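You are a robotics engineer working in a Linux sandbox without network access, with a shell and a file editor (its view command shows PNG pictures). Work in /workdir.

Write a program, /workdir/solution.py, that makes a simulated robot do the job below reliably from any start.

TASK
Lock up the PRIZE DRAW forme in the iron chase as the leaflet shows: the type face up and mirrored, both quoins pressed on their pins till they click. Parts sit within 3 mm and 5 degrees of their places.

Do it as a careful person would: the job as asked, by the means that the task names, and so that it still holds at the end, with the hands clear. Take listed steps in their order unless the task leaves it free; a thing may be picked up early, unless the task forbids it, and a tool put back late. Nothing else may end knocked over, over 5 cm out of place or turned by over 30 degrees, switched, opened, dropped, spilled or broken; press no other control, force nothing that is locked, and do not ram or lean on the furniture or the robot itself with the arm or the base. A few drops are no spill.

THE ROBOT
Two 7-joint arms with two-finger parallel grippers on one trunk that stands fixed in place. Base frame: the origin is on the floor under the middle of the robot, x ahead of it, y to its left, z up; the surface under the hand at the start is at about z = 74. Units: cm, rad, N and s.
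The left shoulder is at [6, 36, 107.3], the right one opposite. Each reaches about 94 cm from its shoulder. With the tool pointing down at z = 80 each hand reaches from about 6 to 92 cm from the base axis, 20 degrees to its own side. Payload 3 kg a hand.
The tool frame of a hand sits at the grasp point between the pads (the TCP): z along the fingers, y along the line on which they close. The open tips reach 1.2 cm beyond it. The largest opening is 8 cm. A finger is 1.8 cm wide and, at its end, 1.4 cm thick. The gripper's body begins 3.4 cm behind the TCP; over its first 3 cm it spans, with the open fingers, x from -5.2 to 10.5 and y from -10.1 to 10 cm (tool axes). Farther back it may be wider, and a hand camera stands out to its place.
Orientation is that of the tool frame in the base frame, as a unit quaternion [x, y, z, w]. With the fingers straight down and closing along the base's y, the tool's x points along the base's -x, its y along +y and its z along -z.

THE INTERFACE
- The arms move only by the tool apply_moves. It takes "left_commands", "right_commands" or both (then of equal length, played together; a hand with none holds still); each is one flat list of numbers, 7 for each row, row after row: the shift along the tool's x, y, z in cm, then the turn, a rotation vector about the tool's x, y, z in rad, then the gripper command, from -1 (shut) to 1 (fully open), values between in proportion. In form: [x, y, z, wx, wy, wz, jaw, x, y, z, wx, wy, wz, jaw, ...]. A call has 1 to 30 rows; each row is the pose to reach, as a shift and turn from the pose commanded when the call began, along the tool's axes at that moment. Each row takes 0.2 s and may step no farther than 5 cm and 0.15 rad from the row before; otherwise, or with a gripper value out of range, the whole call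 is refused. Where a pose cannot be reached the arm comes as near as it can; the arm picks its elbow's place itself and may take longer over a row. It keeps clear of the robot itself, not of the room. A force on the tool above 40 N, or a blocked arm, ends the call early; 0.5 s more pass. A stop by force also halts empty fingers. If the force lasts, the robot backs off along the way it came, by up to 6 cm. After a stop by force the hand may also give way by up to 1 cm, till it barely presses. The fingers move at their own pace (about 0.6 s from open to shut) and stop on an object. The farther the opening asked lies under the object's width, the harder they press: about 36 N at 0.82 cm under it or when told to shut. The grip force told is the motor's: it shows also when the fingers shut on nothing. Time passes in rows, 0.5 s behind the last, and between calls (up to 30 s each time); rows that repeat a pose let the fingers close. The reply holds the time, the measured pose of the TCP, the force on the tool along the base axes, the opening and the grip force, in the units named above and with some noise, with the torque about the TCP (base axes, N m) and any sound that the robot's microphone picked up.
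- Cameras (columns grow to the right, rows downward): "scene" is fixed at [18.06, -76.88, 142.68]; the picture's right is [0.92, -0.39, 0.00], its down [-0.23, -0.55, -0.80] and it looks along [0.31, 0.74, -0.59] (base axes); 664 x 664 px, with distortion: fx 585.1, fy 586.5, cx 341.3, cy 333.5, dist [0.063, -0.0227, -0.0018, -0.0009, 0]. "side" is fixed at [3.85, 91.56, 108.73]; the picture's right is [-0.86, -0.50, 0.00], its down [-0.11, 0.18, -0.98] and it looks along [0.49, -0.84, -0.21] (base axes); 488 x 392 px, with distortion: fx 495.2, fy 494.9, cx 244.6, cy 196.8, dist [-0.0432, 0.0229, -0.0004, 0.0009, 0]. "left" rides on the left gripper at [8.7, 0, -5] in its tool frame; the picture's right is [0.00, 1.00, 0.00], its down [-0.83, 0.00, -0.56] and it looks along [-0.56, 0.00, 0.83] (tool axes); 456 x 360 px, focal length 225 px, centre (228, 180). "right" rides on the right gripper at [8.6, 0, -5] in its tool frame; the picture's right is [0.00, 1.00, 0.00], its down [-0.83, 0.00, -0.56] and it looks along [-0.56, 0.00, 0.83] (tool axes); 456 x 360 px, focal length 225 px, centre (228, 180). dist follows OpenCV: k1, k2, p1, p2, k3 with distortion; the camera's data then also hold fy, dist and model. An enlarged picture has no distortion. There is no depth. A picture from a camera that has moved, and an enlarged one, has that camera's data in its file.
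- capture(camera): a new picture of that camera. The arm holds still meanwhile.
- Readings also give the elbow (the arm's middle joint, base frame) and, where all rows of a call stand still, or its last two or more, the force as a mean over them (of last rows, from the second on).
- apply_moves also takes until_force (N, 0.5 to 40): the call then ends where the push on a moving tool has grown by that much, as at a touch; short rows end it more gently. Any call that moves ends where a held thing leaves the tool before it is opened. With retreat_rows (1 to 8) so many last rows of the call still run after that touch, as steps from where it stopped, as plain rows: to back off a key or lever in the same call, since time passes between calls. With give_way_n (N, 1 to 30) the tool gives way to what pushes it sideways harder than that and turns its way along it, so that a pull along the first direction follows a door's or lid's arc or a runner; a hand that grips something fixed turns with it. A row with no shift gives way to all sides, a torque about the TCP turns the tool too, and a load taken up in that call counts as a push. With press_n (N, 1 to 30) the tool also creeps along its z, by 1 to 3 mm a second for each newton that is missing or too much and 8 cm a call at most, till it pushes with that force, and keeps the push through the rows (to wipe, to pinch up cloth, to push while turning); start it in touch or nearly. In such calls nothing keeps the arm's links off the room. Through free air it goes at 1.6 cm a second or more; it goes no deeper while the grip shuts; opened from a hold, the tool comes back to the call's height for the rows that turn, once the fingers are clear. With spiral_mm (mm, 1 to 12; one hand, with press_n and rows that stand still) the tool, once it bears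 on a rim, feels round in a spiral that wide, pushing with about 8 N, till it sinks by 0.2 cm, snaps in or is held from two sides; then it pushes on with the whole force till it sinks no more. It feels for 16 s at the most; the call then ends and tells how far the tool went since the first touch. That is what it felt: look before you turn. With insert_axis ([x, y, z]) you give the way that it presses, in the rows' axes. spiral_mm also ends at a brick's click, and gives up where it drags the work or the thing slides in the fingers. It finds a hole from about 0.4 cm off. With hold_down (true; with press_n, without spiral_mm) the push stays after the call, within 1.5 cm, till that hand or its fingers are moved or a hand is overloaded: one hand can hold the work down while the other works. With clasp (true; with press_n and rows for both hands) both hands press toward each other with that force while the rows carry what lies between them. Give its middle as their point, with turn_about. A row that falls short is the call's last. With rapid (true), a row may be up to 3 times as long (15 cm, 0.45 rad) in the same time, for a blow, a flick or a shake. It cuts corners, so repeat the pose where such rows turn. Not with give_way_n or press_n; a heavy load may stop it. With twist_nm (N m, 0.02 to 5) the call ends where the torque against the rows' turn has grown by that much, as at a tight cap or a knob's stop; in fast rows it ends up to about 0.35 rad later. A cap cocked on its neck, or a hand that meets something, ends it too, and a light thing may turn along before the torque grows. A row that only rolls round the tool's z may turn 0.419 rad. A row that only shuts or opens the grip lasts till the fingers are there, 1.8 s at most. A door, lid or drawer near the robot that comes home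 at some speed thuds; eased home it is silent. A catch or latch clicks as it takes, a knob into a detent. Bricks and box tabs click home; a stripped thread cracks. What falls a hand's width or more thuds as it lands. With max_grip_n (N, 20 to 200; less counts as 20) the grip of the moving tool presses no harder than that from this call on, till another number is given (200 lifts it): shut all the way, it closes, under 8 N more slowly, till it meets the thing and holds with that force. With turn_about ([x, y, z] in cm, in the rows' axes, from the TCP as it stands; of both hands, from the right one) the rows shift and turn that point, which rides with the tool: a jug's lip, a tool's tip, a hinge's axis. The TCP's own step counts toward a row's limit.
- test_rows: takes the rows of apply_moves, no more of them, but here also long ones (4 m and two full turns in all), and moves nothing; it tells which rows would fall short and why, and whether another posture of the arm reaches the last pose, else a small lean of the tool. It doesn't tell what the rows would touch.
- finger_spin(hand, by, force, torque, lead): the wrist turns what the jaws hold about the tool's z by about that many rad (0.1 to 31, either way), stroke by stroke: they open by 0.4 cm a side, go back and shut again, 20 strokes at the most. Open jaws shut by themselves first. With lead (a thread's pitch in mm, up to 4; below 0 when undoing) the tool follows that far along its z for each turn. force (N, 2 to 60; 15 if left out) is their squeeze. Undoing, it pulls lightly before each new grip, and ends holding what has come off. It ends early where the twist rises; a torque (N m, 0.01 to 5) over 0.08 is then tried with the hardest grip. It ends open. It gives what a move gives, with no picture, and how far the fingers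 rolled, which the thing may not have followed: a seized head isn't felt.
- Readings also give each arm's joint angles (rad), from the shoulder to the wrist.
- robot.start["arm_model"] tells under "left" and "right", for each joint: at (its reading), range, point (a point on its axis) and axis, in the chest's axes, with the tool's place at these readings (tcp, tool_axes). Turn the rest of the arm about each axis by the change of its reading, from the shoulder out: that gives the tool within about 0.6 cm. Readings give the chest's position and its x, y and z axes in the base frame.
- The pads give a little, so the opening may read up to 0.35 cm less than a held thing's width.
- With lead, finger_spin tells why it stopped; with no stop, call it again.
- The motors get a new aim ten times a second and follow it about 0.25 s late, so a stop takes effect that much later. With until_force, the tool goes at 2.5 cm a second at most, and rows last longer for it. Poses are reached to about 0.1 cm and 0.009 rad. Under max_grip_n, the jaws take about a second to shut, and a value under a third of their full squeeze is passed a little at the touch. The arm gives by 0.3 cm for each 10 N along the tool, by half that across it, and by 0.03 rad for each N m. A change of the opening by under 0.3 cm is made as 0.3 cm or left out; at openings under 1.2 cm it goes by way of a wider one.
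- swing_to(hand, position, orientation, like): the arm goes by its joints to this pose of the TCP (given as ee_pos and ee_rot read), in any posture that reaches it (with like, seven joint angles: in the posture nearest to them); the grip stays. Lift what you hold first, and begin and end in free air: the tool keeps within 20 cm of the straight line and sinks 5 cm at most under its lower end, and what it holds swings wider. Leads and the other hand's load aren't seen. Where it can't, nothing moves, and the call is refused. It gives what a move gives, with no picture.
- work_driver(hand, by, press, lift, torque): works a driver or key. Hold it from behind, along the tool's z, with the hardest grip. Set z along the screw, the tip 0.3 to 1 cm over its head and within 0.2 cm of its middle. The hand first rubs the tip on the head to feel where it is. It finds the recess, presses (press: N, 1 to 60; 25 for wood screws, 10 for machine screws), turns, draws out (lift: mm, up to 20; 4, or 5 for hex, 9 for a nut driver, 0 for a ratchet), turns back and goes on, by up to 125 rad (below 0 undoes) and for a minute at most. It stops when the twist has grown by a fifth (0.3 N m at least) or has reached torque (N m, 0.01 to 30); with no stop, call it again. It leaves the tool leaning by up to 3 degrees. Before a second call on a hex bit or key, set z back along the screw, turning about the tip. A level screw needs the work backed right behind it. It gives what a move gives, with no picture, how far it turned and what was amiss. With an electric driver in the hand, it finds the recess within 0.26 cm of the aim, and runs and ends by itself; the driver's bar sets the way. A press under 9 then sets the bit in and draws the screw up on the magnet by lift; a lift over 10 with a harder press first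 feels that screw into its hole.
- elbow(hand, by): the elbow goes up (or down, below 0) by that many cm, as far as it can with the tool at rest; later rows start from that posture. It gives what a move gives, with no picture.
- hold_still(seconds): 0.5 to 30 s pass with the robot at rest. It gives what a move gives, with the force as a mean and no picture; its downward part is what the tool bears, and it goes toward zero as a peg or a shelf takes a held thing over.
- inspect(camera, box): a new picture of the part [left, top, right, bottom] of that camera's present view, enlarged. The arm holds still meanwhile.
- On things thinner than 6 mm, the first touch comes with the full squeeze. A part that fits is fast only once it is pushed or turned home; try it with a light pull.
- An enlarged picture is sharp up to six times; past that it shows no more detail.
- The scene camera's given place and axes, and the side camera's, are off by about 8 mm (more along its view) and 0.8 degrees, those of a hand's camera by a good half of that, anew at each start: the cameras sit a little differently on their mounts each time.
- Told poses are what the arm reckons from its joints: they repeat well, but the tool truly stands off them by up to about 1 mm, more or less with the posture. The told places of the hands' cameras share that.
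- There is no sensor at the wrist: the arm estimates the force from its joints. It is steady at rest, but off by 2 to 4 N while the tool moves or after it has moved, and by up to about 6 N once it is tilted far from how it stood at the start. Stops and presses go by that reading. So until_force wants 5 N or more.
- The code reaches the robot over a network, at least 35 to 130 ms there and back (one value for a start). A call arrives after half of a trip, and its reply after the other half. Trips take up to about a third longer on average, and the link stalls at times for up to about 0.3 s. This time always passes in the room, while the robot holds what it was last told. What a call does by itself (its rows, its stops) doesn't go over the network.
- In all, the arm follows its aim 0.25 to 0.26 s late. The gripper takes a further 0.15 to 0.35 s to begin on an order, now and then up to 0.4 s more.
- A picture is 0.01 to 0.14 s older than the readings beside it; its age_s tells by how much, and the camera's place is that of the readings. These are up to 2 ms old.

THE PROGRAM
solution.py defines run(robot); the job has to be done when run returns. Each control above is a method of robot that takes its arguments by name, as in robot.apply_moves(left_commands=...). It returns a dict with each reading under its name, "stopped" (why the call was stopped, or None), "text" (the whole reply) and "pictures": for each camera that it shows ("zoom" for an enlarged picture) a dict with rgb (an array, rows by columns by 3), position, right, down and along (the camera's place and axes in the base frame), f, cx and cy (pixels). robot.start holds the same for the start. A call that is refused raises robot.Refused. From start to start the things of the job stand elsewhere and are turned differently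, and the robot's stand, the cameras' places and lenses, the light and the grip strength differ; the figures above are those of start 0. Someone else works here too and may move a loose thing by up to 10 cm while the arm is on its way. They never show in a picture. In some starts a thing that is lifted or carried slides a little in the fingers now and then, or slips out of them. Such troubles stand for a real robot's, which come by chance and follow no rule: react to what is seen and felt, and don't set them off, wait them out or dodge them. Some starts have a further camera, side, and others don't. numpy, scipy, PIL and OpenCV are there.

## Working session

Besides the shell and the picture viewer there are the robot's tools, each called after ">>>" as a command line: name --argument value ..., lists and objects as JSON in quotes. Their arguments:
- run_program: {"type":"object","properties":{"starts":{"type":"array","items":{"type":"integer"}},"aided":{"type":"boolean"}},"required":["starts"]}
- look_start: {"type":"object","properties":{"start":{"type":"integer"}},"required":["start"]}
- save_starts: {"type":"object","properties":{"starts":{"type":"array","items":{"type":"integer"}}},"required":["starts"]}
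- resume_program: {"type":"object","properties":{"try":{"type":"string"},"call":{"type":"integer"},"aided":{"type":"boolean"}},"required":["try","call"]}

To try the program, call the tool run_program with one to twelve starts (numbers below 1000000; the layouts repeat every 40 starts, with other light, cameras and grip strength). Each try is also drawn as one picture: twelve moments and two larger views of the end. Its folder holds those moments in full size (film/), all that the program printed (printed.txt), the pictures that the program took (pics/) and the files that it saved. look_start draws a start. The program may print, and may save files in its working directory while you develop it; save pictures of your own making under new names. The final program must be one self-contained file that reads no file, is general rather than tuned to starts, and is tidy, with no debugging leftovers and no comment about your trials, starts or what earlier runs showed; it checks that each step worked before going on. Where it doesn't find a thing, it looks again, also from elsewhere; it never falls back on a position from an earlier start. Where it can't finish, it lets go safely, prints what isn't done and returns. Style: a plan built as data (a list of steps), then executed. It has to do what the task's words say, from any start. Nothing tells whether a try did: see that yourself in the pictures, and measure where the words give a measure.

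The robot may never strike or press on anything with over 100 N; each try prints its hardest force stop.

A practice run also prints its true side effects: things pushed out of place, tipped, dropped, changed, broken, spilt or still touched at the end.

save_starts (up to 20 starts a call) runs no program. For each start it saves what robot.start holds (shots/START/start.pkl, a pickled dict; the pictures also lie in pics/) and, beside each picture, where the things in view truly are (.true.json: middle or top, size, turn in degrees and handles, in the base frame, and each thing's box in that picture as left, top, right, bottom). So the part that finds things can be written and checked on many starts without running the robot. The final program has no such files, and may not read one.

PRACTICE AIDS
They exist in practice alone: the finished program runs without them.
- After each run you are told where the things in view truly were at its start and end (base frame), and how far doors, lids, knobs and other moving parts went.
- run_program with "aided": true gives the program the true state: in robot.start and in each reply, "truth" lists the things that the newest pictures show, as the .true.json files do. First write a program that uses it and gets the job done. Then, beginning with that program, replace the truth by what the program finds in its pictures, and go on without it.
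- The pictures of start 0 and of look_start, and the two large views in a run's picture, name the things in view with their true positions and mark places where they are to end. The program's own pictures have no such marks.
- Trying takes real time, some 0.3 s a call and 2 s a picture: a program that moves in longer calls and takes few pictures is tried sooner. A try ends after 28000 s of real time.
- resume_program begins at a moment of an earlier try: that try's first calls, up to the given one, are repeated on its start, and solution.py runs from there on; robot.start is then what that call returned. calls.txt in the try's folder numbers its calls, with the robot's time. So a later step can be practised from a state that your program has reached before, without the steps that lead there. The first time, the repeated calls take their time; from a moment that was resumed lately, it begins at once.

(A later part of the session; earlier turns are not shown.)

```bash
cd /workdir && cat src/p7_work* | head -420
```

```text
# ---------------------------------------------------------------- doing the job

TRIES = 40  # moves and looks that one step may take
SLACK = 0.45  # the most that the quoins can take up


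class Compositor(Surveyor):
    """Carries out the steps. After every move it looks again and chooses the next from what it sees."""

    def __init__(self, robot):
        super().__init__(robot)
        self.planner = Planner(self.bench, self.hands)
        self.done, self.counts = {}, defaultdict(Counter)
        self.last_seen = None

    def lose(self, part, why):
        if part in self.bench.loose:
            self.bench.loose.remove(part)
        self.last_seen = where(part.pose)
        raise Setback(f'the {part.kind} {why}')

    def confirm(self, hand, part):
        """From just over the part, make sure of what it is and how it lies."""
        before, earlier = part.pose, part.views
        view = hand.view(where(part.pose), part.shape.radius + 2)
        self.bench.refit(part, [view])
        print('   hover', round(part.score, 2), where(part.pose) - where(before), round(slope(part.pose), 3))  # DEBUG
        if part.score < (LIKELY if part.off(before) < 0.6 else SURE):
            self.lose(part, 'is not where it was')
        views = [view, *earlier] if part.off(before) < 0.6 + (slope(part.pose) > 0.01) else [view]
        if slope(part.pose) > 0.01:
            self.bench.refit(part, views)
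        part.views = views[-5:]
        if not part.is_gauged and self.bench.second_guess(part, views):
            self.bench.admit(part)
            raise Setback(f'a closer look shows how the {part.kind} truly lies')

    def pick(self, grasp):
        hand, part = self.use(grasp.hand), grasp.part
        print('   grasp', hand.name, where(inverse(grasp.grip)), 'lean', round(lean_of(grasp.tool), 2), 'open', round(grasp.opening, 2))  # DEBUG
        self.planner.tried[manner(hand, grasp.grip)] += 0.7
        self.planner.tried[lie(part.pose)] += 0.7
        self.travel(hand, grasp.tool @ shift(-HOVER * Z), grasp.opening)
        self.confirm(hand, part)
        found = self.planner.approach(hand, part, grasp.grip)
        if not found:
            raise Setback(f'there is no room for the fingers at the {part.kind}')
        grasp = found[1]
        if abs(grasp.opening - hand.jaws) > 0.1:
            hand.set_jaws(grasp.opening)
        if hand.descend(grasp.tool @ shift(-2.5 * Z), grasp.tool) > 0.25:
            self.lose(part, 'or something next to it was in the way')
        if not hand.shuts_on(width_in(grasp.grip, part.shape)):
            self.lose(part, 'is not square between the fingers')
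        self.bench.loose.remove(part)
        hand.hold(part, grasp.grip)
        hand.move(shift(LIFT * Z) @ hand.aim, pace=1.5)

    def check_load(self, hand):
        """See how the part sits in the fingers now. Gives the view."""
        part, view, fits = hand.load, hand.view(), []
        if hand.opening < width_in(hand.grip, part.shape) - 0.6:
            raise Setback(f'the {part.kind} has slipped out')
        for x, z, pitch in itertools.product((0, -0.6, 0.6), (0, 0.5), (0, -0.2, 0.2)):
            guess = view.tool @ shift([x, 0, z]) @ turn(pitch * Y) @ hand.grip
            fits.append(fit(part.shape, guess, [view], (0.3, 0.03, 0.2, 0.003, 0.1, 0.003), frame=view.tool))
            if fits[0][0] > SURE:
                break
        score, pose = max(fits, key=lambda each: each[0] + 0.15 * (each is fits[0]))
        print('   in hand', round(fits[0][0], 2), round(score, 2), where(inverse(view.tool) @ pose) - where(hand.grip), turn_between(hand.grip, inverse(view.tool) @ pose)[1:2])  # DEBUG
        if score > LIKELY / 2:
            hand.grip = inverse(view.tool) @ pose
        part.pose = view.tool @ hand.grip
        return view

    def let_go(self, hand, play=RELEASE):
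        part, hand.load = hand.load, None
        part.pose, part.score = levelled(hand.pose @ hand.grip), 0
        self.bench.settle(part)
        self.bench.loose.append(part)
        hand.move(between(hand.aim, hand.pose, 1.2))
        hand.set_jaws(width_in(hand.grip, part.shape) + play)
        hand.move(shift(LIFT * Z) @ hand.aim, pace=1.5)

    def put_in(self, hand, step):
        """Bring the held part down in the chase."""
        def course():
            found = Landing(self.planner, part, step)(hand, hand.grip)
            if not found:
                raise Setback(f'the {step.kind} cannot go in as it is held')
            return found[1]

        def sole(tool):
            return sole_height(inverse(self.bench.chase) @ tool @ hand.grip, part.shape)

        part = hand.load
        self.travel(hand, shift((LIFT - FLOOR_THICKNESS - sole(course()[0])) * Z) @ course()[0])
        view = self.check_load(hand)
        self.bench.follow_chase(view, where(part.pose) - 3 * Z, [part.box.grown(0.1)], trust=0.45)
        entry, *slides = course()
        print('   landing', where(inverse(self.bench.chase) @ slides[-1] @ hand.grip) - step.place)  # DEBUG
        if hand.descend(moved_to(entry, [*entry[:2, 3], hand.aim[2, 3] - 0.3]), entry, pace=0.35) > 0.2:
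            raise Setback(f'the {step.kind} came down on something')
        for pose in slides:
            hand.creep(pose, pace=0.2)
        if step.on_pin:
            along = self.bench.chase[:3, :3] @ np.cross(Z, step.thrust)
            for by in (0.25, -0.25, 0.5, -0.5, None):
                if sole(hand.pose) < sole(slides[-1]) + 0.17:
                    break
                if by is None or sole(hand.pose) > PIN_HEIGHT + 0.3:
                    raise Setback(f'the {step.kind} does not find its pin')
                hand.creep(slides[-2], shift(by * along) @ slides[-2], shift(by * along) @ slides[-1], pace=0.2)
        self.let_go(hand)

    def lay_down(self, hand, spots):
        """Lay the held part on one of the spots. Tells whether there was a way to."""
        found = self.planner.laying(hand.load, spots, hand, hand.grip)
        if found:
            held = found[1] @ hand.grip
            print('   lay', hand.name, where(held), slope(held), lean_of(found[1]))  # DEBUG
            self.travel(hand, shift(LIFT * Z) @ found[1])
            self.check_load(hand)
            hand.descend(shift(1.5 * Z) @ held @ inverse(hand.grip), held @ inverse(hand.grip), pace=0.35)
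            self.let_go(hand, 3 * RELEASE)
        return bool(found)

    def hand_over(self, giver, step):
        """Pass the held bar to the other hand, so that it is held with its top to the palm."""
        def plan():
            found = self.planner.handover(Landing(self.planner, part, step), giver, giver.grip)
            if not found:
                raise Setback(f'the {part.kind} cannot be passed on as it is held')
            return found[1]

        taker, part = self.other(giver), giver.load
        self.travel(giver, plan()[0])
        self.check_load(giver)
        grip = plan()[1]
        tool, width = part.pose @ inverse(grip), width_in(grip, part.shape)
        print('   handover', giver.name, where(inverse(giver.grip)), where(inverse(grip)))  # DEBUG
        try:
            self.travel(taker, tool @ shift(5 * X - 8 * Z), width + 2.5)
            taker.move(tool @ shift(-4 * Z), pace=1.5)
            if taker.descend(tool) > 0.25 or not taker.shuts_on(width):
                raise Setback(f'the {taker.name} hand missed the {part.kind}')
            taker.hold(part, grip)
            giver.load = None
        finally:
            free, self.hand = (giver, taker) if taker.load else (taker, giver)
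            free.set_jaws(WIDE_OPEN / 2 + width)
            free.move(free.aim @ shift(-4 * Z), free.aim @ shift(5 * X - 8 * Z), pace=1.5)
            self.park(free)

    def deliver(self, hand, step):
        """Take the held part into the chase, or else one move nearer to that."""
        planner, part = self.planner, hand.load
        if part.kind == step.kind and self.counts[step]['carries'] < 3:
            self.counts[step]['carries'] += 1
            landing = Landing(planner, part, step)
            if landing(hand, hand.grip):
                return self.put_in(hand, step)
            if part.shape.is_bar and planner.handover(landing, hand, hand.grip):
                return self.hand_over(hand, step)
            if self.lay_down(hand, planner.stages(part, step)):
                return None
        return self.put_by(hand)

    def put_by(self, hand):
        """Lay the held part on any free spot, if possible face up."""
        for attitude in (0 * X, *PI / 2 * np.array([X, -X, Y, -Y]), PI * X):
            if self.lay_down(hand, self.planner.spots(hand.load, turn(attitude))):
                return
        raise Setback(f'there is nowhere to lay the {hand.load.kind} down')

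    def fetch(self, parts, step):
        """Take up one of the parts, with the grip that leads to the chase by the shortest way."""
        for ways in itertools.zip_longest(*[self.planner.grasps(part, step) for part in parts]):
            if any(ways):
                self.counts[step]['carries'] = self.counts[step]['clicks'] = 0
                return self.pick(min(filter(None, ways), key=FIRST)[1])
        self.counts[step]['misses'] += 1
        if self.counts[step]['misses'] % 4 == 1:
            self.lose(parts[0], 'cannot be taken as it seems to lie')
        return self.drag(parts[0], self.planner.way_out(parts[0]))

    def drag(self, part, stroke):
        """Move the part with the fingertips on its top, where they have no room beside it."""
        found = self.planner.touch(part, stroke)
        if not found:
            raise Setback(f'no hand gets at the {part.kind}')
        hand, tool = found
        print('   drag', hand.name, where(tool), stroke)  # DEBUG
        self.travel(self.use(hand), shift(3 * Z) @ tool, 0)
        hand.descend(shift(-0.5 * Z) @ tool, pace=0.3)
        part.pose, part.score = shift(stroke) @ part.pose, 0
        hand.move(hand.aim, pause=3, press_n=6)
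        hand.move(shift(stroke) @ hand.aim, pace=0.3, press_n=6)
        hand.move(shift(3 * Z) @ hand.aim, pace=1.0)

    def push(self, part, step, way):
        stroke = self.lag(part, step, way) * self.bench.chase[:3, :3] @ way
        found = self.planner.push(part, step, way)
        if not found:
            self.drag(part, stroke + OVERSHOOT * unit(stroke))
            return
        hand, opening, start, end = found
        print('   push', way, hand.name, opening, where(inverse(self.bench.chase) @ start), round(heading((inverse(self.bench.chase) @ end)[:3, 0]), 1))  # DEBUG
        self.travel(self.use(hand), shift(3.5 * Z) @ start, opening)
        part.score = 0
        if hand.descend(start) > 0.2:
            raise Setback('the fingers came down on something')
        hand.creep(end, pace=0.2)
        part.pose = shift(stroke) @ part.pose
        back = shift(-0.55 * unit(stroke)) @ end
        hand.move(back, pace=0.2, pause=1)
        hand.move(shift(LIFT * Z) @ back, pace=1.5)

    def press(self, part, force):
        """Press a quoin home with the shut fingers."""
        found = self.planner.touch(part)
        if not found:
            raise Setback(f'no hand gets at the {part.kind}')
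        hand, tool = found
        self.travel(self.use(hand), shift(3 * Z) @ tool, 0)
        part.score = 0
        hand.descend(shift(-1.0 * Z) @ tool, pace=0.3)
        print('   touch', where(inverse(self.bench.chase) @ hand.pose))  # DEBUG
        hand.move(shift(-2.0 * Z) @ hand.aim, pace=0.1, until_force=force, pause=2)
        print('   press', where(inverse(self.bench.chase) @ hand.pose), hand.reply.get('heard'))  # DEBUG
        hand.move(shift(3 * Z) @ tool, pace=1.0)

    def check(self, part):
        """Look at a part that has just been handled."""
        bench, point = self.bench, where(part.pose)
        is_inside = (abs(carry(inverse(bench.chase), point)) < INNER)[:2].all()
        view = self.look(*((0.3 * point + 0.7 * where(bench.chase), 11.5) if is_inside else (point, part.shape.radius + 3)))
        if not view:
            self.lose(part, 'is out of sight')
        if is_inside:
            bench.follow_chase(view, point)
            for other in bench.forme:
                bench.is_there(other, [view])
        bench.refit(part, [view], FINE if is_inside else COARSE)
        print('   seen', round(part.score, 2), round(slope(part.pose), 2))  # DEBUG
        if part.score < (LIKELY / 2 if is_inside else LIKELY):
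            self.lose(part, 'is not where it was put')

    def lag(self, part, step, way):
        """How far the part's hindmost corner is from where it belongs, in this direction of the chase."""
        corners = carry(inverse(self.bench.chase) @ part.pose, CORNERS * part.shape.half)
        return (step.place - way * part.shape.half) @ way - (corners @ way).min()

    def is_near(self, part, step):
        """Does the part lie on the chase's floor, so that pushes bring it to its place?"""
        place = self.bench.chase @ shift(step.place)
        x, y, z = carry(inverse(place), where(part.pose))
        is_square = min(length(turn_between(place, part.pose @ twin)) for twin in part.shape.twins) < 0.25
        if step.on_pin:
            return is_square and math.hypot(x, y) < 0.4 and z < PIN_HEIGHT
        return is_square and -0.3 < x < 3 and -3 < y < 0.3 and z < 0.15 and slope(part.pose) < 0.03

    def seat(self, part, step):
        """Push or press a part that lies near its place; if it needs no more of that, the step is done."""
        count = self.counts[step]
        print('   lag', [round(self.lag(part, step, way), 2) for way in (Y, -X)])  # DEBUG
        if step.on_pin and not count['clicks']:
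            count['presses'] += 1
            force = (None, 28, 33, 36)[count['presses'] % 4]
            return self.press(part, force) if force else self.fetch([part], step)
        for name, way in () if step.on_pin else (('head', Y), ('left', -X))[:2 - step.spans_chase]:
            if self.lag(part, step, way) > min(0.18 + 0.05 * count[name], SLACK):
                count[name] += 1
                return self.push(part, step, way)
        self.bench.loose.remove(part)
        self.bench.forme.append(part)
        self.done[step] = part
        self.planner.tried.clear()
        return self.audit() if step.on_pin or step.spans_chase else None

    def audit(self):
        """Look over the whole forme. A step whose part has left its place has to be done again."""
        bench = self.bench
        views = list(filter(None, [self.look(carry(bench.chase, x * X), 10, 22, 0.0) for x in (-7, 7)]))
        for view in views:
            bench.follow_chase(view, where(bench.chase))
        for step, part in list(self.done.items()) if views else ():
            if not (bench.is_there(part, best_views(views, where(part.pose))) and self.is_near(part, step)):
                print(f'the {part.kind} has left its place')
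                part.score = 0
                bench.forme.remove(self.done.pop(step))
                bench.loose.append(part)
        print('   audit', max([self.lag(part, step, way) for step, part in self.done.items() for way in (Y, -X)], default=0))  # DEBUG

    def advance(self, step):
        """Make the one move that the step needs next."""
        bench = self.bench
        parts = [part for part in bench.loose if part.kind == step.kind]
        if self.hand.load:
            self.deliver(self.hand, step)
        elif unseen := [part for part in bench.loose if not part.score]:
            self.check(unseen[0])
        elif self.last_seen is not None or not parts:
            point, self.last_seen = self.last_seen, None
            self.hunt(point)
        elif self.counts[step]['tries'] > 10 * (1 + self.counts[step]['audits']):
            self.counts[step]['audits'] += 1
            self.audit()
        elif inside := [part for part in parts if self.is_near(part, step)]:
            self.seat(inside[0], step)
        else:
            self.fetch(parts, step)

    def recover(self):
        """Get the hand clear after a setback."""
        hand = self.hand
        if hand.load:
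            hand.set_jaws(0)
            if hand.opening < 0.6:
                self.last_seen, hand.load = where(hand.pose @ hand.grip), None
        hand.move(shift(np.clip(self.bench.stone[2, 3] + 7.5 - hand.aim[2, 3], 0, 7) * Z) @ hand.aim, pace=1.5)

    def carry_out(self, plan):
        while step := next((step for step in plan if step not in self.done), None):
            begin(self, step)  # DEBUG
            self.counts[step]['tries'] += 1
            if self.counts[step]['tries'] > TRIES:
                raise Setback(f'the {step.kind} does not go into its place')
            try:
                self.advance(step)
            except (Setback, self.robot.Refused) as setback:
                print(f'{step.kind}: {setback}')
                with contextlib.suppress(Setback, self.robot.Refused):
                    self.recover()
            with contextlib.suppress(Setback, self.robot.Refused):
                if self.hand.is_wound_up:
                    self.park(self.hand)
            for hand in self.hands:
                self.counts[step]['clicks'] += hand.clicks
                hand.clicks = 0

    def withdraw(self):
        """Lay down what is still held, and take the hands clear."""
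        for hand in sorted(self.hands, key=lambda hand: bool(hand.load)):
            with contextlib.suppress(Setback, self.robot.Refused):
                if hand.load:
                    self.put_by(hand)
            with contextlib.suppress(Setback, self.robot.Refused):
                if hand.load:
                    hand.creep(moved_to(hand.aim, [*hand.aim[:2, 3], TABLE_HEIGHT]))
                    self.let_go(hand)
                self.park(hand)


def run(robot):
    compositor = Compositor(robot)
    HOOK(compositor)  # DEBUG
    try:
        compositor.take_stock()
        compositor.carry_out(PLAN)
    except (Setback, robot.Refused) as setback:
        print(f'Giving up: {setback}.')
    finally:
        compositor.withdraw()
        left = [step.kind for step in PLAN if step not in compositor.done]
        print('Not in place: ' + ', '.join(left) + '.' if left else 'The forme is locked up.')
```

```bash
cd /workdir && cat src/p5_look* src/p6_plan*
```

```text
# ---------------------------------------------------------------- getting about and looking

TABLE_HEIGHT = 74.0
GAZE = 0.45  # the angle between the tool's z and a line of sight that passes well clear of the fingers


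class Surveyor:
    """Moves the hands about over the bench and keeps what is known of it up to date."""

    def __init__(self, robot):
        self.robot = robot
        self.hands = [Hand(robot, 'right'), Hand(robot, 'left')]
        self.hand = None
        self.bench = Bench()
        self.barren = []

    def use(self, hand):
        """Give the bench to this hand; the other one waits at its own side."""
        if not self.other(hand).is_parked:
            self.park(self.other(hand))
        self.hand = hand
        return hand

    def other(self, hand):
        return self.hands[hand is self.hands[0]]

    def park(self, hand):
        if hand.is_wound_up:
            self.travel(hand, shift(13 * X) @ hand.rest)  # there the upper arm stands upright and turns in place
            print('   unwind', hand.name, hand.joints)  # DEBUG
            hand.unwind()
            print('   ->', hand.joints)  # DEBUG
        self.travel(hand, hand.rest)

    def travel(self, hand, goal, opening=None):
        """Go to the goal through free air, by the lowest way that keeps the hand and its load clear."""
        other = self.other(hand)
        solids = self.bench.solids() + ([Box(other.pose @ other.grip, other.load.shape.half)] if other.load else [])
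        margin = min(1.6, *[clearance(hand.points(pose), solids) - 0.1 for pose in (hand.aim, goal)])
        for up, back in ((0, 0), (3, 0), (7, 0), (4, 7), (12, 6), (8, 15), (20, 12)):
            height = max(hand.aim[2, 3], goal[2, 3], min(hand.aim[2, 3], goal[2, 3]) + up)
            stops = [moved_to(pose, [pose[0, 3] - back, pose[1, 3], height]) for pose in (hand.aim, goal) if up]
            route = [hand.aim, *stops, goal]
            poses = [pose for start, end in zip(route, route[1:]) for pose in hand.course(start, end, 2.0)]
            if all(clearance(hand.points(pose), solids) > margin for pose in poses):
                hand.raise_elbow()
                hand.move(*route[1:], opening=opening)
                return
        raise Setback('no clear way for the hand')

    def look(self, point, span, distance=22.0, lean=0.1, yaws=None, hands=None):
        """A view of the point's surroundings from this distance, so far off the vertical; None if out of reach."""
        solids, stances = self.bench.solids(), []
        for hand in hands or self.hands:
            for yaw in np.arange(16) * PI / 8 if yaws is None else yaws:
                pose = shift(point) @ turn(yaw * Z) @ turn((GAZE - lean) * Y) @ DOWN
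                pose = pose @ shift(-where(hand.camera) - distance * turn(-GAZE * Y)[:3, 2])
                if hand.strain(pose) < 1 and clearance(hand.points(pose), solids) > 2.5:
                    cost = len(hand.course(hand.aim, pose)) + 12 * hand.strain(pose) + 60 * (hand is not self.hand)
                    stances.append((cost, hand, pose))
        for _, hand, pose in sorted(stances, key=FIRST)[:3]:
            with contextlib.suppress(Setback):
                self.travel(self.use(hand), pose, WIDE_OPEN)
                return hand.view(point, span)
        return self.look(point, span, distance, lean + 0.2, None, hands) if yaws is None and lean < 0.8 else None

    def look_round(self, point, span, distance, lean, sides, hand):
        """Views of the point from several sides, one after the other."""
        first = heading(-self.hand.aim[:3, 0])
        for yaws in np.linspace(0, 2 * PI, 5 * sides, endpoint=False).reshape(sides, 5):
            view = self.look(point, span, distance, lean, first + yaws[:3] - yaws[1] + yaws[0], [hand])
            if view:
                yield view

    def find_chase(self):
        turns = [turn(Z * (angle - PI / 2)) for angle in np.arange(-0.5, 0.51, 0.035)]
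        for x, y in ((57, 6), (67, 6), (55, -10), (50, 20)):
            centre = np.array([x, y, TABLE_HEIGHT + STONE_THICKNESS + FLOOR_THICKNESS])
            if view := self.look(centre, 40, 40, 0.2):
                score, self.bench.chase = find(CHASE, [view], centre, turns, 16, (1, 1, 1, 1e-4, 1e-4, 0.3))
                if score > LIKELY:
                    return
        raise Setback('the chase is nowhere to be seen')

    def calibrate(self, hand):
        """Find how the hand's camera sits, and its colour cast."""
        inward = (hand.shoulder - where(self.bench.chase)) * [1, 1, 0]
        nearer = max(0.0, length(inward) - 68)
        point = where(self.bench.chase) + nearer * unit(inward)
        for distance, lean in ((24, 0.3), (28, 0.15), (22, 0.45)):
            pairs = [(hand.view(where(hand.pose), 4.0), view)
                     for view in self.look_round(point, 14 + nearer, distance, lean, 5, hand)]
            if len(pairs) > 2:
                mount, chase, agree = find_mount(*map(list, zip(*pairs)), self.bench.chase)
                if agree:
                    floor = carry(chase, 0.6 * skin(INNER + 0.01, 3))
                    colours = np.vstack([view.sample(view.project(floor)[None])[0] for _, view in pairs])
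                    hand.mount, hand.tint, self.bench.chase = mount, np.median(tones(colours), 0)[1:], chase
                    return
        raise Setback(f'the {hand.name} camera gives no steady view of the chase')

    def survey(self, frame):
        """Close and wide views of the whole stone, beginning at the side of the hand that is out."""
        close, wide = [], []
        for number, x in enumerate(np.array([-38, -19, 0, 19, 38]) * self.hand.side - 2):
            for y in (-8, 12)[::(-1) ** number]:
                view = self.look(carry(frame, [x, y, 1]), 14, 33, 0.0, hands=[self.hands[int(x < 0)]])
                if view:
                    close.append(view)
                    wide += [self.hand.view()] if y > 0 else []
        return close, wide

    def take_stock(self):
        """Find the chase, the stone, the leaflet and the parts."""
        bench = self.bench
        self.use(self.hands[1])
        self.find_chase()
        for hand in self.hands[::-1]:
            self.calibrate(self.use(hand))
        close, wide = self.survey(bench.chase)
        turns = [turned(bench.chase, angle * Z) for angle in np.arange(-0.42, 0.43, 0.035)]
        on_stone, bench.stone = find(STONE, wide, where(bench.chase) - FLOOR_THICKNESS * Z, turns, 10, FLAT)
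        on_paper, bench.leaflet = find(LEAFLET, wide, carry(bench.stone, [0, 22, -STONE_THICKNESS]),
                                       turns @ turn(LEAFLET_SLOPE * X), 18, FLAT)
        print('scores', on_stone, on_paper)  # DEBUG
        if min(on_stone, on_paper) < LIKELY / 2:
            raise Setback('the stone or the leaflet is nowhere to be seen')
        self.identify(close + wide, bench.places())

    def examine(self, point, span):
        """Find out from close by what lies at the point."""
        hand = min(self.hands, key=lambda hand: length(hand.shoulder - point) + 8 * hand.is_parked)
        views = list(self.look_round(point, span, 14 + span, 0.7, 4, self.use(hand)))
        if len(views) < 3:
            views += filter(None, [self.look(point, span, hands=[hand])])
        if not self.bench.recognise(views, point):
            self.barren.append(point)

    def identify(self, views, places, least=0.1, enough=SURE):
        """Account for the missing parts near these places. What does not score enough is examined from close by."""
        def promise(part):
            return part.credit / (1 + sum(length(where(part.pose) - point) < 2.5 for point in self.barren))

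        examined = []
        for part in sorted(self.bench.discover(views, places, enough), key=promise, reverse=True):
            point = where(part.pose)
            if part.kind in self.bench.missing() and self.bench.has_room_for(part) and part.score > least and len(examined) < 8:
                if all(length(point - other) > 2.5 for other in examined):
                    examined.append(point)
                    self.examine(point, part.shape.radius + 2.5)

    def hunt(self, point):
        """Look for what is missing: round the point where it was seen last, then all over the bench."""
        bench = self.bench
        view = point is not None and self.look(np.r_[point[:2], bench.stone[2, 3] + 1], 15, 30, 0.0)
        if view:
            views = [view, self.hand.view()]
            for part in [part for part in bench.loose if length((where(part.pose) - point)[:2]) < 15]:
                if not bench.is_there(part, views):
                    bench.loose.remove(part)
            self.identify(views, [place for place in bench.places() if length((place - point)[:2]) < 15], 0.22, 1)
        if bench.missing():
            self.identify(sum(self.survey(bench.stone), []), bench.places())


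# ---------------------------------------------------------------- the plan

@dataclass(eq=False)
class Step:
    """A part and the place of its middle in the chase. A quoin has a thrust: the way in which it locks the forme."""
    kind: str
    place: np.ndarray
    thrust: np.ndarray = None

    @property
    def on_pin(self):
        return self.thrust is not None

    @property
    def spans_chase(self):
        return SHAPES[self.kind].half[0] > INNER[0] - 1


def line(left, head, *kinds):
    """Steps that set the parts side by side from a left edge on, with their upper edges at 'head'."""
    for kind in kinds:
        half = SHAPES[kind].half
        yield Step(kind, np.array([left, head, 0]) + half * [1, -1, 1])
        left += 2 * half[0]


def quoin(kind, pin, thrust):
    return Step(kind, pin + QUOIN_HEIGHT / 2 * Z, thrust)


TYPE_LEFT = -INNER[0] + 2 * SHAPES['short bar'].half[0]
TYPE_HEAD = INNER[1] - 2 * SHAPES['long bar'].half[1]
MEASURE, LEADING, _ = 2 * SHAPES['reglet'].half

# Left and right are as seen from the foot of the chase, so the lines read from right to left.
PLAN = [
    *line(-INNER[0], INNER[1], 'long bar'),
    *line(-INNER[0], TYPE_HEAD, 'short bar'),
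    *line(TYPE_LEFT, TYPE_HEAD, 'star', *reversed('PRIZE')),
    *line(TYPE_LEFT, TYPE_HEAD - BODY, 'reglet'),
    *line(TYPE_LEFT, TYPE_HEAD - BODY - LEADING, 'quad', *reversed('DRAW')),
    *line(TYPE_LEFT + MEASURE, TYPE_HEAD, 'short bar'),
    *line(-INNER[0], TYPE_HEAD - 2 * BODY - LEADING, 'long bar'),
    quoin('long quoin', FOOT_PIN, thrust=Y),
    quoin('short quoin', SIDE_PIN, thrust=-X),
]


# ---------------------------------------------------------------- choosing how to take, set down and push

HOVER, LIFT = 6.0, 4.2  # how far the empty hand stops short of a part, and how high a part is carried
RELEASE = 0.4  # how much wider than a part the jaws open to let go
LEAD = 0.35  # a part comes down this far from its neighbours and is then slid up to them
FLOAT = 0.18  # the least height at which a part is let go
OVERSHOOT = 0.16
PACK = Y - X  # all is packed toward the head and the left


def cheapest(options, work_out):
    """Options are (least cost, arguments); work_out gives (further cost, result) or None. Gives the best of those."""
    best = None
    for cost, *arguments in sorted(options, key=FIRST):
        if best and cost >= best[0]:
            break
        found = work_out(*arguments)
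        if found and (not best or cost + found[0] < best[0]):
            best = cost + found[0], found[1]
    return best


def lean_of(tool):
    return math.acos(np.clip(-tool[2, 2], -1, 1))


def manner(hand, grip):
    """The same for grips that differ only a little."""
    return hand, lie(grip), *np.rint(where(grip))


def lie(pose):
    """The same for poses that are turned nearly alike."""
    return tuple(np.rint(pose[:3, :3]).flat)


def sole_height(pose, shape):
    return carry(pose, CORNERS * shape.half)[:, 2].min()


def room_among(solids, tool, opening):
    """The fingers' distance from the solids; below zero also where the hand's body comes too near."""
    room = clearance(carry(tool, finger_points(round(opening, 1))), near(solids, where(tool), opening / 2 + 4))
    return room if room < 0.1 or clearance(carry(tool, BODY_POINTS), solids) > 0.4 else -1.0


@functools.cache
def grips(shape, *up):
    """(cost, the part's pose in the tool's frame) for the ways to take a shape from the side 'up'."""
    found, up = [], np.array(up)
    for closing in np.vstack([np.eye(3), -np.eye(3)]):
        if closing @ up or abs(closing) @ shape.half > 3:
            continue
        frame, along = np.eye(4), np.cross(up, closing)
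        frame[:3, :3] = np.c_[along, closing, -up]
        reach, top = abs(along) @ shape.half, abs(up) @ shape.half
        offsets = {reach - 0.45, max(0.0, reach - 0.95), *(np.arange(5) * reach / 5 * (reach > 3))}
        offsets |= {-offset for offset in offsets}
        pitches = (0, -0.2, 0.2, -0.38, 0.38, 0.6, 0.75)
        for offset, depth, pitch in itertools.product(offsets, (1.2, 0.95, 0.7), pitches):
            tool = shift(offset * along + (top - depth) * up) @ frame @ turn(pitch * Y) @ shift(-TIP * Z)
            rest = reach - abs(offset)
            cost = abs(offset) / reach + 0.5 * (rest < 0.9) + 2 * (rest > 7.5) + 6 * (1.3 - depth) ** 2
            found.append((cost, inverse(tool)))
    return found


class Landing:
    """The ways to bring a part down at its place in the chase, or short of it where it can be pushed there."""

    def __init__(self, planner, part, step):
        self.planner, self.part, self.step, self.chase = planner, part, step, planner.bench.chase
        self.solids = near(planner.bench.solids(part), carry(self.chase, step.place), part.shape.radius + 5)
        self.lead, self.shorts, self.known = 0 * X, [0 * X], {}
        self.leeway = 0.06 * any(hand.load for hand in planner.hands)  # a part never sits just as it was meant to
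        if not step.on_pin:
            self.lead, gaps = -LEAD * PACK, (0, 0.55, 1.0, 1.6, 1.8, 2.1)
            self.shorts = list(filter(self.fits, [x * X - y * Y for x in gaps for y in gaps]))

    def fits(self, short):
        """Is there room for the part so far short of its place, and behind it for a finger?"""
        step = self.step
        body = step.place + short + self.lead * [not step.spans_chase, 1, 1] + FLOAT * Z + self.part.shape.skin
        behind = body + (FINGER_WIDTH + 0.05 - LEAD) * np.sign(short) + PIN_HEIGHT * Z
        return (clearance(carry(self.chase, body), self.solids) > (-0.05 if step.spans_chase else 0.12)
                and clearance(carry(self.chase, behind), self.solids) > -0.05)

    def __call__(self, hand, grip):
        """(cost, the tool's poses) for the part held like this, or None."""
        options, width = [], width_in(grip, self.part.shape)
        for hold in (twin @ inverse(grip) for twin in self.part.shape.twins):
            tool = self.chase @ shift(self.step.place) @ hold
            if lean_of(tool) < 0.7 and hand.strain(tool) < 1 and not (self.step.on_pin and width > QUOIN_WIDTH):
                cost = 4 * lean_of(tool) + 2 * hand.strain(tool)
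                options += [(cost + 0.5 * (abs(short) + (short != 0)).sum(), hold, width, short) for short in self.shorts]
        return cheapest(options, self.recall)

    def recall(self, hold, width, short):
        key = (*hold.round(3).flat, *short)
            self.known[key] = self.course(hold, width, short)

    def course(self, hold, width, short):
        """The part goes as deep as the fingers allow, and drops the rest of the way when it is let go."""
        step, place, drop = self.step, self.step.place + short, FLOAT
        pad = np.array([-0.1, -0.1, 0.15] if step.on_pin else [0.17, 0.17, 0.15]) - self.leeway * (X + Y)
        for at, opening in ((place + self.lead, width), (place, width + RELEASE)):
            tool = self.chase @ shift(at) @ hold
            under = [box.grown(pad) for box in near(self.solids, where(tool), opening / 2 + 4)]
            drop = max(drop, -height_over(carry(tool, finger_points(round(opening, 1))), under))
        entry = shift(place + self.lead + drop * Z)
        end = shift(place - self.lead / LEAD * OVERSHOOT * (short == 0) + drop * Z)
        if drop > (PIN_HEIGHT - 0.25 if step.on_pin else 1.05) + self.leeway:
            return None
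        poses = self.wedging(drop) if step.on_pin else self.dipping(entry, end, hold, drop) if step.spans_chase else [entry, end]
        if poses and self.planner.room(self.chase @ shift(place + drop * Z) @ hold, width, self.part) > 0.1 - self.leeway:
            return 4 * drop ** 2, [self.chase @ pose @ hold for pose in poses]
        return None

    def dipping(self, entry, end, hold, drop):
        """A bar as long as the chase: its left end dips in first and finds the wall."""
        reach, low, end = self.part.shape.half[0], min(drop, 0.45), shift(-0.07 * X) @ end
        rest, tilt = (drop - low) / (reach + hold[0, 3]), (WALL_HEIGHT + 0.45 - low) / (2 * reach)
        return rest < tilt and [shift((low - drop) * Z) @ turned(pose, -angle * Y, where(pose) - reach * X)
                                for pose, angle in ((entry, tilt), (end, tilt), (end, rest))]

    def wedging(self, drop):
        """A quoin: tilted, its lowest edge enters the narrow slot and drives the forme tight; upright, it sinks."""
        place, thrust = self.step.place, self.step.thrust
        edge = place * [1, 1, 0] + QUOIN_WIDTH / 2 * thrust
        stations = (-0.3, 1.3, 0.22), (0.22, 1.3, 0.22), (0.22, 1.15, 0), (0, 1.0, 0), (0, drop, 0)
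        return [shift(ahead * thrust + height * Z) @ turned(shift(place), tilt * np.cross(Z, thrust), edge)
                for ahead, height, tilt in stations]


@dataclass(eq=False)
class Grasp:
    hand: Hand
    part: Part
    grip: np.ndarray
    tool: np.ndarray
    opening: float


class Planner:
    """Works out moves that keep the fingers and the hand's body clear of all that is on the bench.

    What has been tried in the present step costs more the next time, so that no failure is repeated for ever.
    """

    def __init__(self, bench, hands):
        self.bench, self.hands = bench, hands
        self.tried = Counter()

    def room(self, tool, opening, but=None):
        return room_among(near(self.bench.solids(but), where(tool), 24), tool, opening)

    def approach(self, hand, part, grip):
        """(cost, grasp). The tool may stand a little askew to the part: the jaws then draw the part square."""
        def work_out(play, skew):
            tool, opening = tip @ turn(skew * X) @ shift(-TIP / 2 * Z), width_in(grip, part.shape) + play
            if room_among(solids, tool, opening) > 0.13 + 0.08 * play and hand.strain(tool) < 1:
                return 0, Grasp(hand, part, grip, tool, opening)
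            return None

        tip = part.pose @ inverse(grip) @ shift(TIP / 2 * Z)
        solids = near(self.bench.solids(), where(tip), 24)
        return cheapest([(1 / play - 1 / 1.7 + 5 * abs(skew), play, skew)
                         for play in (1.7, 1.1, 0.7, 0.45) for skew in (0, -0.26, 0.26, -0.42, 0.42)], work_out)

    def grasp(self, part, purpose):
        """(cost, grasp) for the best grasp that serves the purpose, which gives (cost, way) for a hand and a grip."""
        def work_out(hand, grip):
            taken = self.approach(hand, part, grip)
            served = taken and purpose(hand, grip)
            return served and (taken[0] + served[0], taken[1])

        options = []
        for cost, grip in grips(part.shape, *np.rint(upper_axis(part.pose) @ part.pose[:3, :3])):
            tool = part.pose @ inverse(grip)
            options += [(cost + 2 * lean_of(tool) + 2 * hand.strain(tool) + self.tried[manner(hand, grip)], hand, grip)
                        for hand in self.hands if lean_of(tool) < 1.1 and hand.strain(tool) < 2]
        return cheapest(options, work_out)

    def grasps(self, part, step):
        """(cost, grasp) or None for each way to the chase: straight, by a spot on the stone, after being turned over."""
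        landing = Landing(self, part, step)
        yield self.grasp(part, landing) if part.is_face_up else None
        if part.shape.is_bar and not part.is_face_up:
            yield None
            yield self.grasp(part, functools.partial(self.handover, landing))
        else:
            yield self.grasp(part, functools.partial(self.laying, part, self.stages(part, step)))
        is_face_down = part.pose[2, 2] < -0.7 and not part.is_face_up
        attitudes = [turn(PI / 2 * axis) for axis in (X, -X, Y, -Y)] if is_face_down else [levelled(part.pose)]
        for attitude in sorted(attitudes, key=lambda attitude: -sole_height(attitude, part.shape)):
            spots = self.spots(part, moved_to(attitude, 0 * X))[:120]
            yield self.grasp(part, functools.partial(self.laying, part, spots))

    def spots(self, part, attitude):
        """Free and level places on the stone where the part could lie that way up; the roomy and near ones first."""
        stone, slab, solids, found = self.bench.stone, self.bench.slab(), self.bench.solids(part), []
        corners = CORNERS * (part.shape.half + 0.6)
        for x, y in itertools.product(range(-33, 34, 3), range(-12, 13, 3)):
            place = carry(stone, [x, y, 0])
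            around = near(solids, place, part.shape.radius + 9)
            floor = -height_over(place[None], around)
            if floor > FLOOR_THICKNESS + 0.2 or length((place - where(part.pose))[:2]) < 2:
                continue
            things = [box for box in around if box.top(where(box.pose)) > place[2] + floor + 0.2]
            for yaw in np.arange(8) * PI / 4:
                pose = shift(place + (floor - sole_height(attitude, part.shape)) * Z) @ turn(yaw * Z) @ attitude
                room = clearance(carry(pose, part.shape.skin), things)
                if room > 1.2 and np.isfinite(slab.top(carry(pose, corners))).all():
                    way = length(place - where(part.pose)) + abs(x)
                    found.append((12 / min(room, 9) + 0.03 * way + 2 * self.tried[lie(pose)], pose))
        return [pose for _, pose in sorted(found, key=FIRST)]

    def stages(self, part, step):
        """The spots from which a hand could take the part into the chase."""
        def work_out(hand, grip):
            landed = landing(hand, grip)
            return landed and (landed[0], (hand, inverse(grip), width_in(grip, part.shape) + 1.7))

        landing = Landing(self, part, step)
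        onward = [found[1] for hand in self.hands
                  if (found := cheapest([(cost, hand, grip) for cost, grip in grips(part.shape, *Z)], work_out))]
        good = (pose for pose in self.spots(part, np.eye(4))
                if any(hand.strain(pose @ hold) < 0.7 and self.room(pose @ hold, opening, part) > 0.3
                       for hand, hold, opening in onward))
        return list(itertools.islice(good, 120))

    def laying(self, part, spots, hand, grip):
        """(cost, the tool's pose) to let the part go over one of the spots. It may tip over the last bit by itself."""
        def work_out(twin, short):
            rest = moved_to(spots[0], 0 * X)
            held = turned(rest @ twin, short * unit(np.cross((rest @ twin @ inverse(grip))[:3, 2], -Z)))
            floor = sole_height(rest, part.shape)
            tool = shift((floor - sole_height(held, part.shape) + FLOAT) * Z) @ held @ inverse(grip)
            if carry(tool, BODY_POINTS)[:, 2].min() > floor + 0.45 and carry(tool, fingers)[:, 2].min() > floor + 0.25:
                for pose in spots @ inverse(rest) @ tool:
                    if hand.strain(pose) < 0.8 and self.room(pose, opening, part) > 0.2:
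                        return 0, pose
            return None

        opening = width_in(grip, part.shape) + 3 * RELEASE
        fingers = finger_points(round(opening, 1))
        leans = [(lean_of(spot @ twin @ inverse(grip)), twin) for spot in spots[:1] for twin in part.shape.twins]
        return cheapest([(2 * lean + 5 * short, twin, short) for lean, twin in leans
                         for short in (0, 0.2, 0.35, 0.45, 0.55) if 0 <= lean - short < 0.9], work_out)

    def handover(self, landing, giver, grip):
        """(cost, (the giver's pose, the taker's grip)) to pass a bar to the other hand, which takes its other sides.

        The bar lies from left to right before the chest; one hand leans forward by 45 degrees and the other back.
        """
        taker, shape = self.hands[giver is self.hands[0]], landing.part.shape
        middle = (giver.shoulder + taker.shoulder) / 2 * [1, 1, 0] + [40, 5 * giver.side, self.bench.stone[2, 3] + 16]
        tools = [pointing(middle, -giver.side * PI / 2, lean * Y) for lean in (-PI / 4, PI / 4)]

        def work_out(tool, hold):
            landed = landing(taker, hold)
            return landed[0] if landed else 8, (tool, hold)

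        options = []
        for cost, hold in grips(shape, *Z) + grips(shape, *-Z) if abs(grip[1, 2]) > 0.9 else ():
            facing = grip @ inverse(hold)
            if facing[0, 0] < -0.99 and facing[0, 3] < -9:
                options += [(cost + 2 * strain, tool, hold) for tool in tools if lean_of(tool @ facing) < 1
                            and (strain := max(giver.strain(tool), taker.strain(tool @ facing))) < 1]
        return cheapest(options, work_out)

    def effort(self, hand, tool):
        return 2 * hand.strain(tool) + 0.02 * len(hand.course(hand.aim, tool)) + hand.is_parked

    def push(self, part, step, way):
        """(hand, opening, start, end) to push the part up to its neighbours in this direction of the chase."""
        chase, half, across = self.bench.chase, part.shape.half, abs(np.cross(Z, way))
        face = (step.place - way * half) * [1, 1, 0]
        outline, breadth = carry(inverse(chase), part.skin) - face, across @ half
        lags = [(outline[outline @ across * side > 0.5 * breadth] @ -way).max(initial=0) for side in (-1, 1)]
        hindmost = 0.6 * (lags[1] - lags[0]) / max(0.4, *lags)

        def work_out(hand, opening, tool, behind):
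            start, end = (chase @ shift(by * way) @ tool for by in (-behind, OVERSHOOT))
            room = min(self.room(start, opening), 0.1 + self.room(chase @ shift(-0.3 * way) @ tool, opening, part))
            return (0.3 / min(room, 0.35) - 0.85, (hand, opening, start, end)) if room > 0.12 else None

        options = []
        for quarter, opening, side, height, gap in itertools.product(
                range(4), (0, 3.2), (0, -0.5, 0.5, -1.7, 1.7, -4, 4, -8, 8), (0.4, 1.05, 1.5), (0.4, 0.25, 0.15)):
            tool = pointing(0 * X, quarter * PI / 2)
            is_flat = abs(tool[:3, 1] @ way) > 0.5
            astray = abs(side / breadth - hindmost)
            if abs(side) < 0.7 * breadth and astray < 0.6 and height < 2 * half[2] - 0.5 and (is_flat or not opening):
                reach = opening / 2 + FINGER_THICKNESS if is_flat else FINGER_WIDTH / 2
                tool = moved_to(tool, face + side * across - reach * way + (height + TIP) * Z)
                behind = gap + (outline[abs(outline @ across - side) < 1.7] @ -way).max(initial=0)
                options += [(4 * astray + 0.3 * (height + opening) + self.effort(hand, chase @ tool),
                             hand, opening, tool, behind) for hand in self.hands if hand.strain(chase @ tool) < 1]
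        found = cheapest(options, work_out)
        return found and found[1]

    def touch(self, part, stroke=0 * X):
        """(hand, pose) that puts the shut fingers on top of the part, with room to go on by the stroke."""
        def work_out(hand, tool):
            room = min(self.room(shift(share * stroke) @ tool, 0, part) for share in (0, 0.5, 1))
            return (0, (hand, tool)) if room > 0.1 else None

        options = []
        for back, quarter, pitch in itertools.product((0, 0.5, 1.0), range(4), (0, 0.35, -0.35)):
            point = where(part.pose) - back * unit(stroke)
            tool = pointing(point, heading(part.pose[:3, np.argmax(part.shape.half)]) + quarter * PI / 2) @ turn(pitch * Y)
            tool = shift(-height_over(carry(tool, finger_points(0)), [part.box, self.bench.table()]) * Z) @ tool
            options += [(2 * back + 5 * abs(pitch) + self.effort(hand, tool), hand, tool) for hand in self.hands
                        if max(hand.strain(tool), hand.strain(shift(stroke) @ tool)) < 1]
        found = cheapest(options, work_out)
        return found and found[1]

    def way_out(self, part):
        """The stroke over the bench that gives a hemmed-in part the most room."""
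        floor = sole_height(part.pose, part.shape)
        waist = part.skin[part.skin[:, 2] > floor + 0.3]
        things = [box for box in self.bench.solids(part) if box.top(where(box.pose)) > floor + 0.3]

        def gain(stroke):
            rooms = [min(3.0, clearance(waist + share * stroke, things)) for share in (0.3, 0.6, 1)]
            place = where(part.pose) + stroke
            too_far = max(0.0, min(length((place - hand.shoulder)[:2]) for hand in self.hands) - 76)
            return sum(rooms) - too_far - 0.05 * length(place - where(self.bench.chase))

        strokes = [size * bearing(angle) for angle in np.arange(16) * PI / 8 for size in (0.3, 0.6, 1, 1.7, 2.6)]
        table = self.bench.table().grown([-0.6, -0.6, 0])
        return max((stroke for stroke in strokes if np.isfinite(table.top(where(part.pose) + stroke))), key=gain)
```

```bash
cd /workdir && cat dbg.py x3.py ml.py lg.py sm.py; ls; ls runs 2>/dev/null | tail -8
```

```text
import pickle,time,traceback
np.set_printoptions(suppress=True,linewidth=170,precision=2)
REC=[];TAG=['']
_view=Hand.view;_vinit=View.__init__
def vinit(self,picture,tool,opening,mount,tint):
    _vinit(self,picture,tool,opening,mount,tint);self.n=len(REC)
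    REC.append(dict(pic=picture,tool=tool,opening=opening,tag=TAG[0]))
def view(self,*a,**k):
    v=_view(self,*a,**k);REC[-1].update(hand=self.name,time=self.reply['time']);return v
View.__init__=vinit;Hand.view=view
def state(S):
    B=S.bench
    return dict(chase=B.chase,stone=B.stone,leaflet=B.leaflet,loose=[(p.kind,p.pose,p.score) for p in B.loose],forme=[(p.kind,p.pose,p.score) for p in B.forme])
def dump(S,**k):
    pickle.dump(dict(rec=REC,log=LOG,snap=SNAP,cal={h.name:(h.mount,h.tint) for h in S.hands},state=state(S),**k),open('R.pkl','wb'))
LOG=[]
_read=Hand.read
def read(self,reply):
    _read(self,reply);n=self.name
    LOG.append(dict(hand=n,pose=self.pose,q=np.array(reply[n+'_joint angles']),elbow=np.array(reply[n+'_elbow']),time=reply['time'],f=np.array(reply[n+'_ft_force']),w=self.opening,g=reply[n+'_gripper_force'],stopped=reply['stopped'],text=reply['text'],tag=TAG[0]))
Hand.read=read
_move=Hand.move
def move(self,*a,**k):
    try: return _move(self,*a,**k)
    finally: LOG[-1].update(aim=self.aim,goal=a[-1],kw=k)
Hand.move=move
SNAP={}
def snap(S): SNAP[TAG[0]]=dict(state(S),time=max(h.reply['time'] for h in S.hands),hand=S.hand.name,aims={h.name:(h.aim,h.jaws) for h in S.hands})
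import builtins,sys
_LOGF=open('log.txt','w')
def _fmt(a):
    if isinstance(a,(float,np.floating)): return '%.3g'%a if abs(a)<10 else '%.1f'%a
    if isinstance(a,(list,tuple)): return '['+' '.join(map(_fmt,a))+']'
    if isinstance(a,np.ndarray): return '['+' '.join('%g'%(round(float(x),2)+0) for x in a.ravel())+']'
    return str(a)
def print(*a): builtins.print(*map(_fmt,a),file=_LOGF,flush=True)
def begin(S,st):
    i=str(PLAN.index(st))
    if S.hand.reply['time']>2300: raise SystemError('time cap')
    if TAG[0]!=i: TAG[0]=i;snap(S);print(i,st.kind,'t',S.hand.reply['time'],'pic',len(REC))
_run=run;_S=[]
def HOOK(S): _S.append(S);TAG[0]='stock'
def run(robot):
    try: _run(robot)
    except Exception as e: print(traceback.format_exc()[-900:]);builtins.print(repr(e))
    builtins.print('done',len(_S[0].done))
    dump(_S[0])
"ml.py run_start tag n : the first n moves of a step"
from dv import *
R=pickle.load(open(f'runs/{sys.argv[1]}/R.pkl','rb'))
L=[l for l in R['log'] if l['tag']==sys.argv[2]]
for l in L[int(sys.argv[3]):int(sys.argv[4])]:
    g=l.get('goal');t=l['text'];i=t.find('out of reach')
    print(l['hand'][0],round(l['time']),where(l['pose']).round(1),'yaw %.2f lean %.2f'%(heading(-l['pose'][:3,0]),lean_of(l['pose'])),l['q'].round(1),l['f'].round(0) if abs(l['f']).max()>6 else '',
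      *((['goal',where(g).round(1),'%.2f'%heading(-g[:3,0]),(l['stopped'] or '')[:40],t[i:i+130] if i>0 else '']) if g is not None and (i>0 or l['stopped']) else []))
"lg.py run_start [first step [last step]] : log without repeats"
import sys,re,glob
for f in sorted(glob.glob(f'runs/{sys.argv[1]}/log.txt')):
    a=int(sys.argv[2]) if len(sys.argv)>2 else -1;b=int(sys.argv[3]) if len(sys.argv)>3 else 99
    cur=-1;seen={};out=f+' '
    for l in open(f):
        m=re.match(r'(\d+) [a-zA-Z ]+ t ',l)
        if m: cur=int(m.group(1));seen={}
        seen[l]=seen.get(l,0)+1
        if a<=cur<=b and seen[l]<3: out+=('\n' if m else ' | ')+l.strip()
    print(out[:int(sys.argv[4]) if len(sys.argv)>4 else 12000])
"sm.py run : one line per try with the moves made"
import sys,re,glob
for f in sorted(glob.glob(f'runs/{sys.argv[1]}*/log.txt')):
    o=[];cur=[];head='stock'
    def flush():
        s=' '.join(cur)
        if not re.fullmatch(r'g[lr]',s): o.append(head+':'+s)
    for l in open(f):
        m=re.match(r'(\d+) ([a-zA-Z ]+) t ([\d.]+)',l)
        w=l.split()
        if m: flush();cur=[];head=f'{m.group(1)}@{float(m.group(3)):.0f}'
        elif l.startswith('   '):
            if w[0]=='grasp': cur.append('g'+w[1][0])
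            elif w[0]=='push': cur.append('py' if w[1]=='[0' else 'px')
            elif w[0] in('lay','drag','handover','press','unwind'): cur.append(w[0])
            elif w[0]=='recognise': cur.append('rec('+' '.join(x[:5] for x in w[4:-1])+')')
        elif re.match(r'([A-Z]|star|quad|reglet|\w+ bar|\w+ quoin): |the |Giv|The|Trace|\w+Error',l): cur.append('<'+l.strip().split(': ')[-1].replace('the ','')[:48]+'>')
    flush();print(f[5:-8],' | '.join(o)[:int(sys.argv[2]) if len(sys.argv)>2 else 1200])
base.py
bench.pkl
build.py
cal.pkl
cal0.npy
collect1.py
dbg.py
dv.py
e.py
ed.py
fake.py
fitchase.py
glyphs.py
hs.py
lg.py
lib.py
log.txt
ml.py
mont.py
o.png
oor.py
p.out
pics
rl.py
runs
shots
show.py
sm.py
smoke.py
solution.py
src
src_v3
src_v4
src_v5
st.py
start0
t1.py
t2.py
t_ba.py
t_bench.py
t_cal.py
t_ch.py
t_ch2.py
t_det.py
t_det2.py
t_flip.py
t_mark.py
t_pin.py
t_plan.py
t_q.py
t_rec.py
t_size.py
t_sw.py
t_z.py
v
x1.py
x2.py
x3.py
019_start19
019_start43
019_start9
020_start20
020_start21
020_start22
020_start23
020_start24
```

```bash
cd /workdir && python ml.py 020_start21 9 0 30; python lg.py 020_start21 9 9 2500
```

```text
r 457 [32.3 13.3 82.2] yaw -2.58 lean 0.36 [ 1.5  0.5 -0.4  2.3 -0.5  0.3 -2. ] 
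r 460 [34.5 13.5 76.4] yaw -2.59 lean 0.34 [ 1.4  0.6 -0.3  2.2 -0.5  0.2 -2.1] 
r 462 [34.5 13.4 76.4] yaw -2.59 lean 0.34 [ 1.4  0.6 -0.3  2.2 -0.5  0.2 -2.1] 
r 463 [34.5 13.4 80.6] yaw -2.59 lean 0.34 [ 1.4  0.5 -0.3  2.2 -0.5  0.3 -2.1] 
r 465 [47.6 10.7 81. ] yaw -3.14 lean 0.00 [ 0.9  0.6 -0.   1.9  0.   0.6 -2.3] 
r 470 [47.6 10.7 80.8] yaw 1.87 lean 0.01 [ 1.1  0.6 -0.3  1.9  0.3  0.6 -1.2] 
r 475 [47.6 10.8 80.7] yaw 0.64 lean 0.01 [ 1.3  0.7 -0.5  1.9  0.5  0.7 -0.1] 
r 479 [47.6 10.7 77.3] yaw 0.01 lean 0.01 [ 1.4  0.8 -0.6  1.9  0.7  0.7  0.4] 
r 481 [47.9 11.1 77.3] yaw 0.01 lean 0.01 [ 1.4  0.8 -0.6  1.8  0.7  0.7  0.4]  goal [48.1 11.1 77.4] 0.00 stopped in row 4 (right hand): the force 
r 482 [47.9 11.1 77.3] yaw 0.01 lean 0.01 [ 1.4  0.8 -0.6  1.8  0.7  0.7  0.4] 
r 483 [48.  11.2 77.3] yaw 0.01 lean 0.01 [ 1.4  0.8 -0.6  1.8  0.7  0.7  0.4]  goal [47.9 11.1 77.3] 0.01 stopped in row 1 (right hand): the force 
r 484 [47.9 11.1 82.6] yaw 0.01 lean 0.01 [ 1.4  0.7 -0.6  1.9  0.6  0.7  0.5] 
r 485 [48.  11.1 82.6] yaw 0.01 lean 0.01 [ 1.2  0.6 -0.4  1.9  0.4  0.7  0.6] 
r 486 [53.6  6.2 90.1] yaw 0.01 lean 0.35 [ 1.   0.7 -0.4  1.6  0.4  1.3  0.4] 
r 489 [47.9  8.1 80.7] yaw 0.01 lean 0.00 [ 1.2  0.6 -0.4  2.   0.4  0.6  0.6] 
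r 491 [48.   8.2 77.1] yaw 0.00 lean 0.00 [ 1.2  0.7 -0.3  1.9  0.4  0.6  0.5] 
r 494 [48.  10.4 77.2] yaw 0.00 lean 0.00 [ 1.2  0.7 -0.4  1.9  0.4  0.6  0.6] 
r 495 [47.9 10.  77.2] yaw 0.00 lean 0.00 [ 1.2  0.7 -0.4  1.9  0.4  0.6  0.6] 
r 496 [47.9 10.  81.4] yaw 0.00 lean 0.00 [ 1.2  0.6 -0.4  1.9  0.4  0.6  0.6] 
r 498 [53.6  6.8 90.1] yaw -0.00 lean 0.35 [ 0.9  0.7 -0.3  1.6  0.4  1.3  0.4] 
runs/020_start21/log.txt 
9 quad t 445.0 pic 70 | grasp right [0 0 0.79] lean 0.37 open 3.99 | hover 0.89 [0.02 -0.03 -0.26] 0.364 | rival 0.282 | width -0.06 | in hand 0.36 0.36 [0.01 0 -0.01] [0.01] | chase 0.91 [-0.01 0.02 0] 0.0011 | landing [1.8 0.16 0.18] | quad: stopped in row 1 (right hand): the force on the tool passed its limit at 40 N (the readings are from after the stop); the commanded pose is now the measured one | chase 0.71 [0 0.01 0] -0.0009 | seen 0.87 0 | lag [0.06 1.83] | push [-1 0 0] right 0 [-4.04 -2.18 1.6] -1.6 | chase 0.71 [0.01 -0.01 0] 0.0006 | seen 0.83 0 | lag [0.03 0.06]
```

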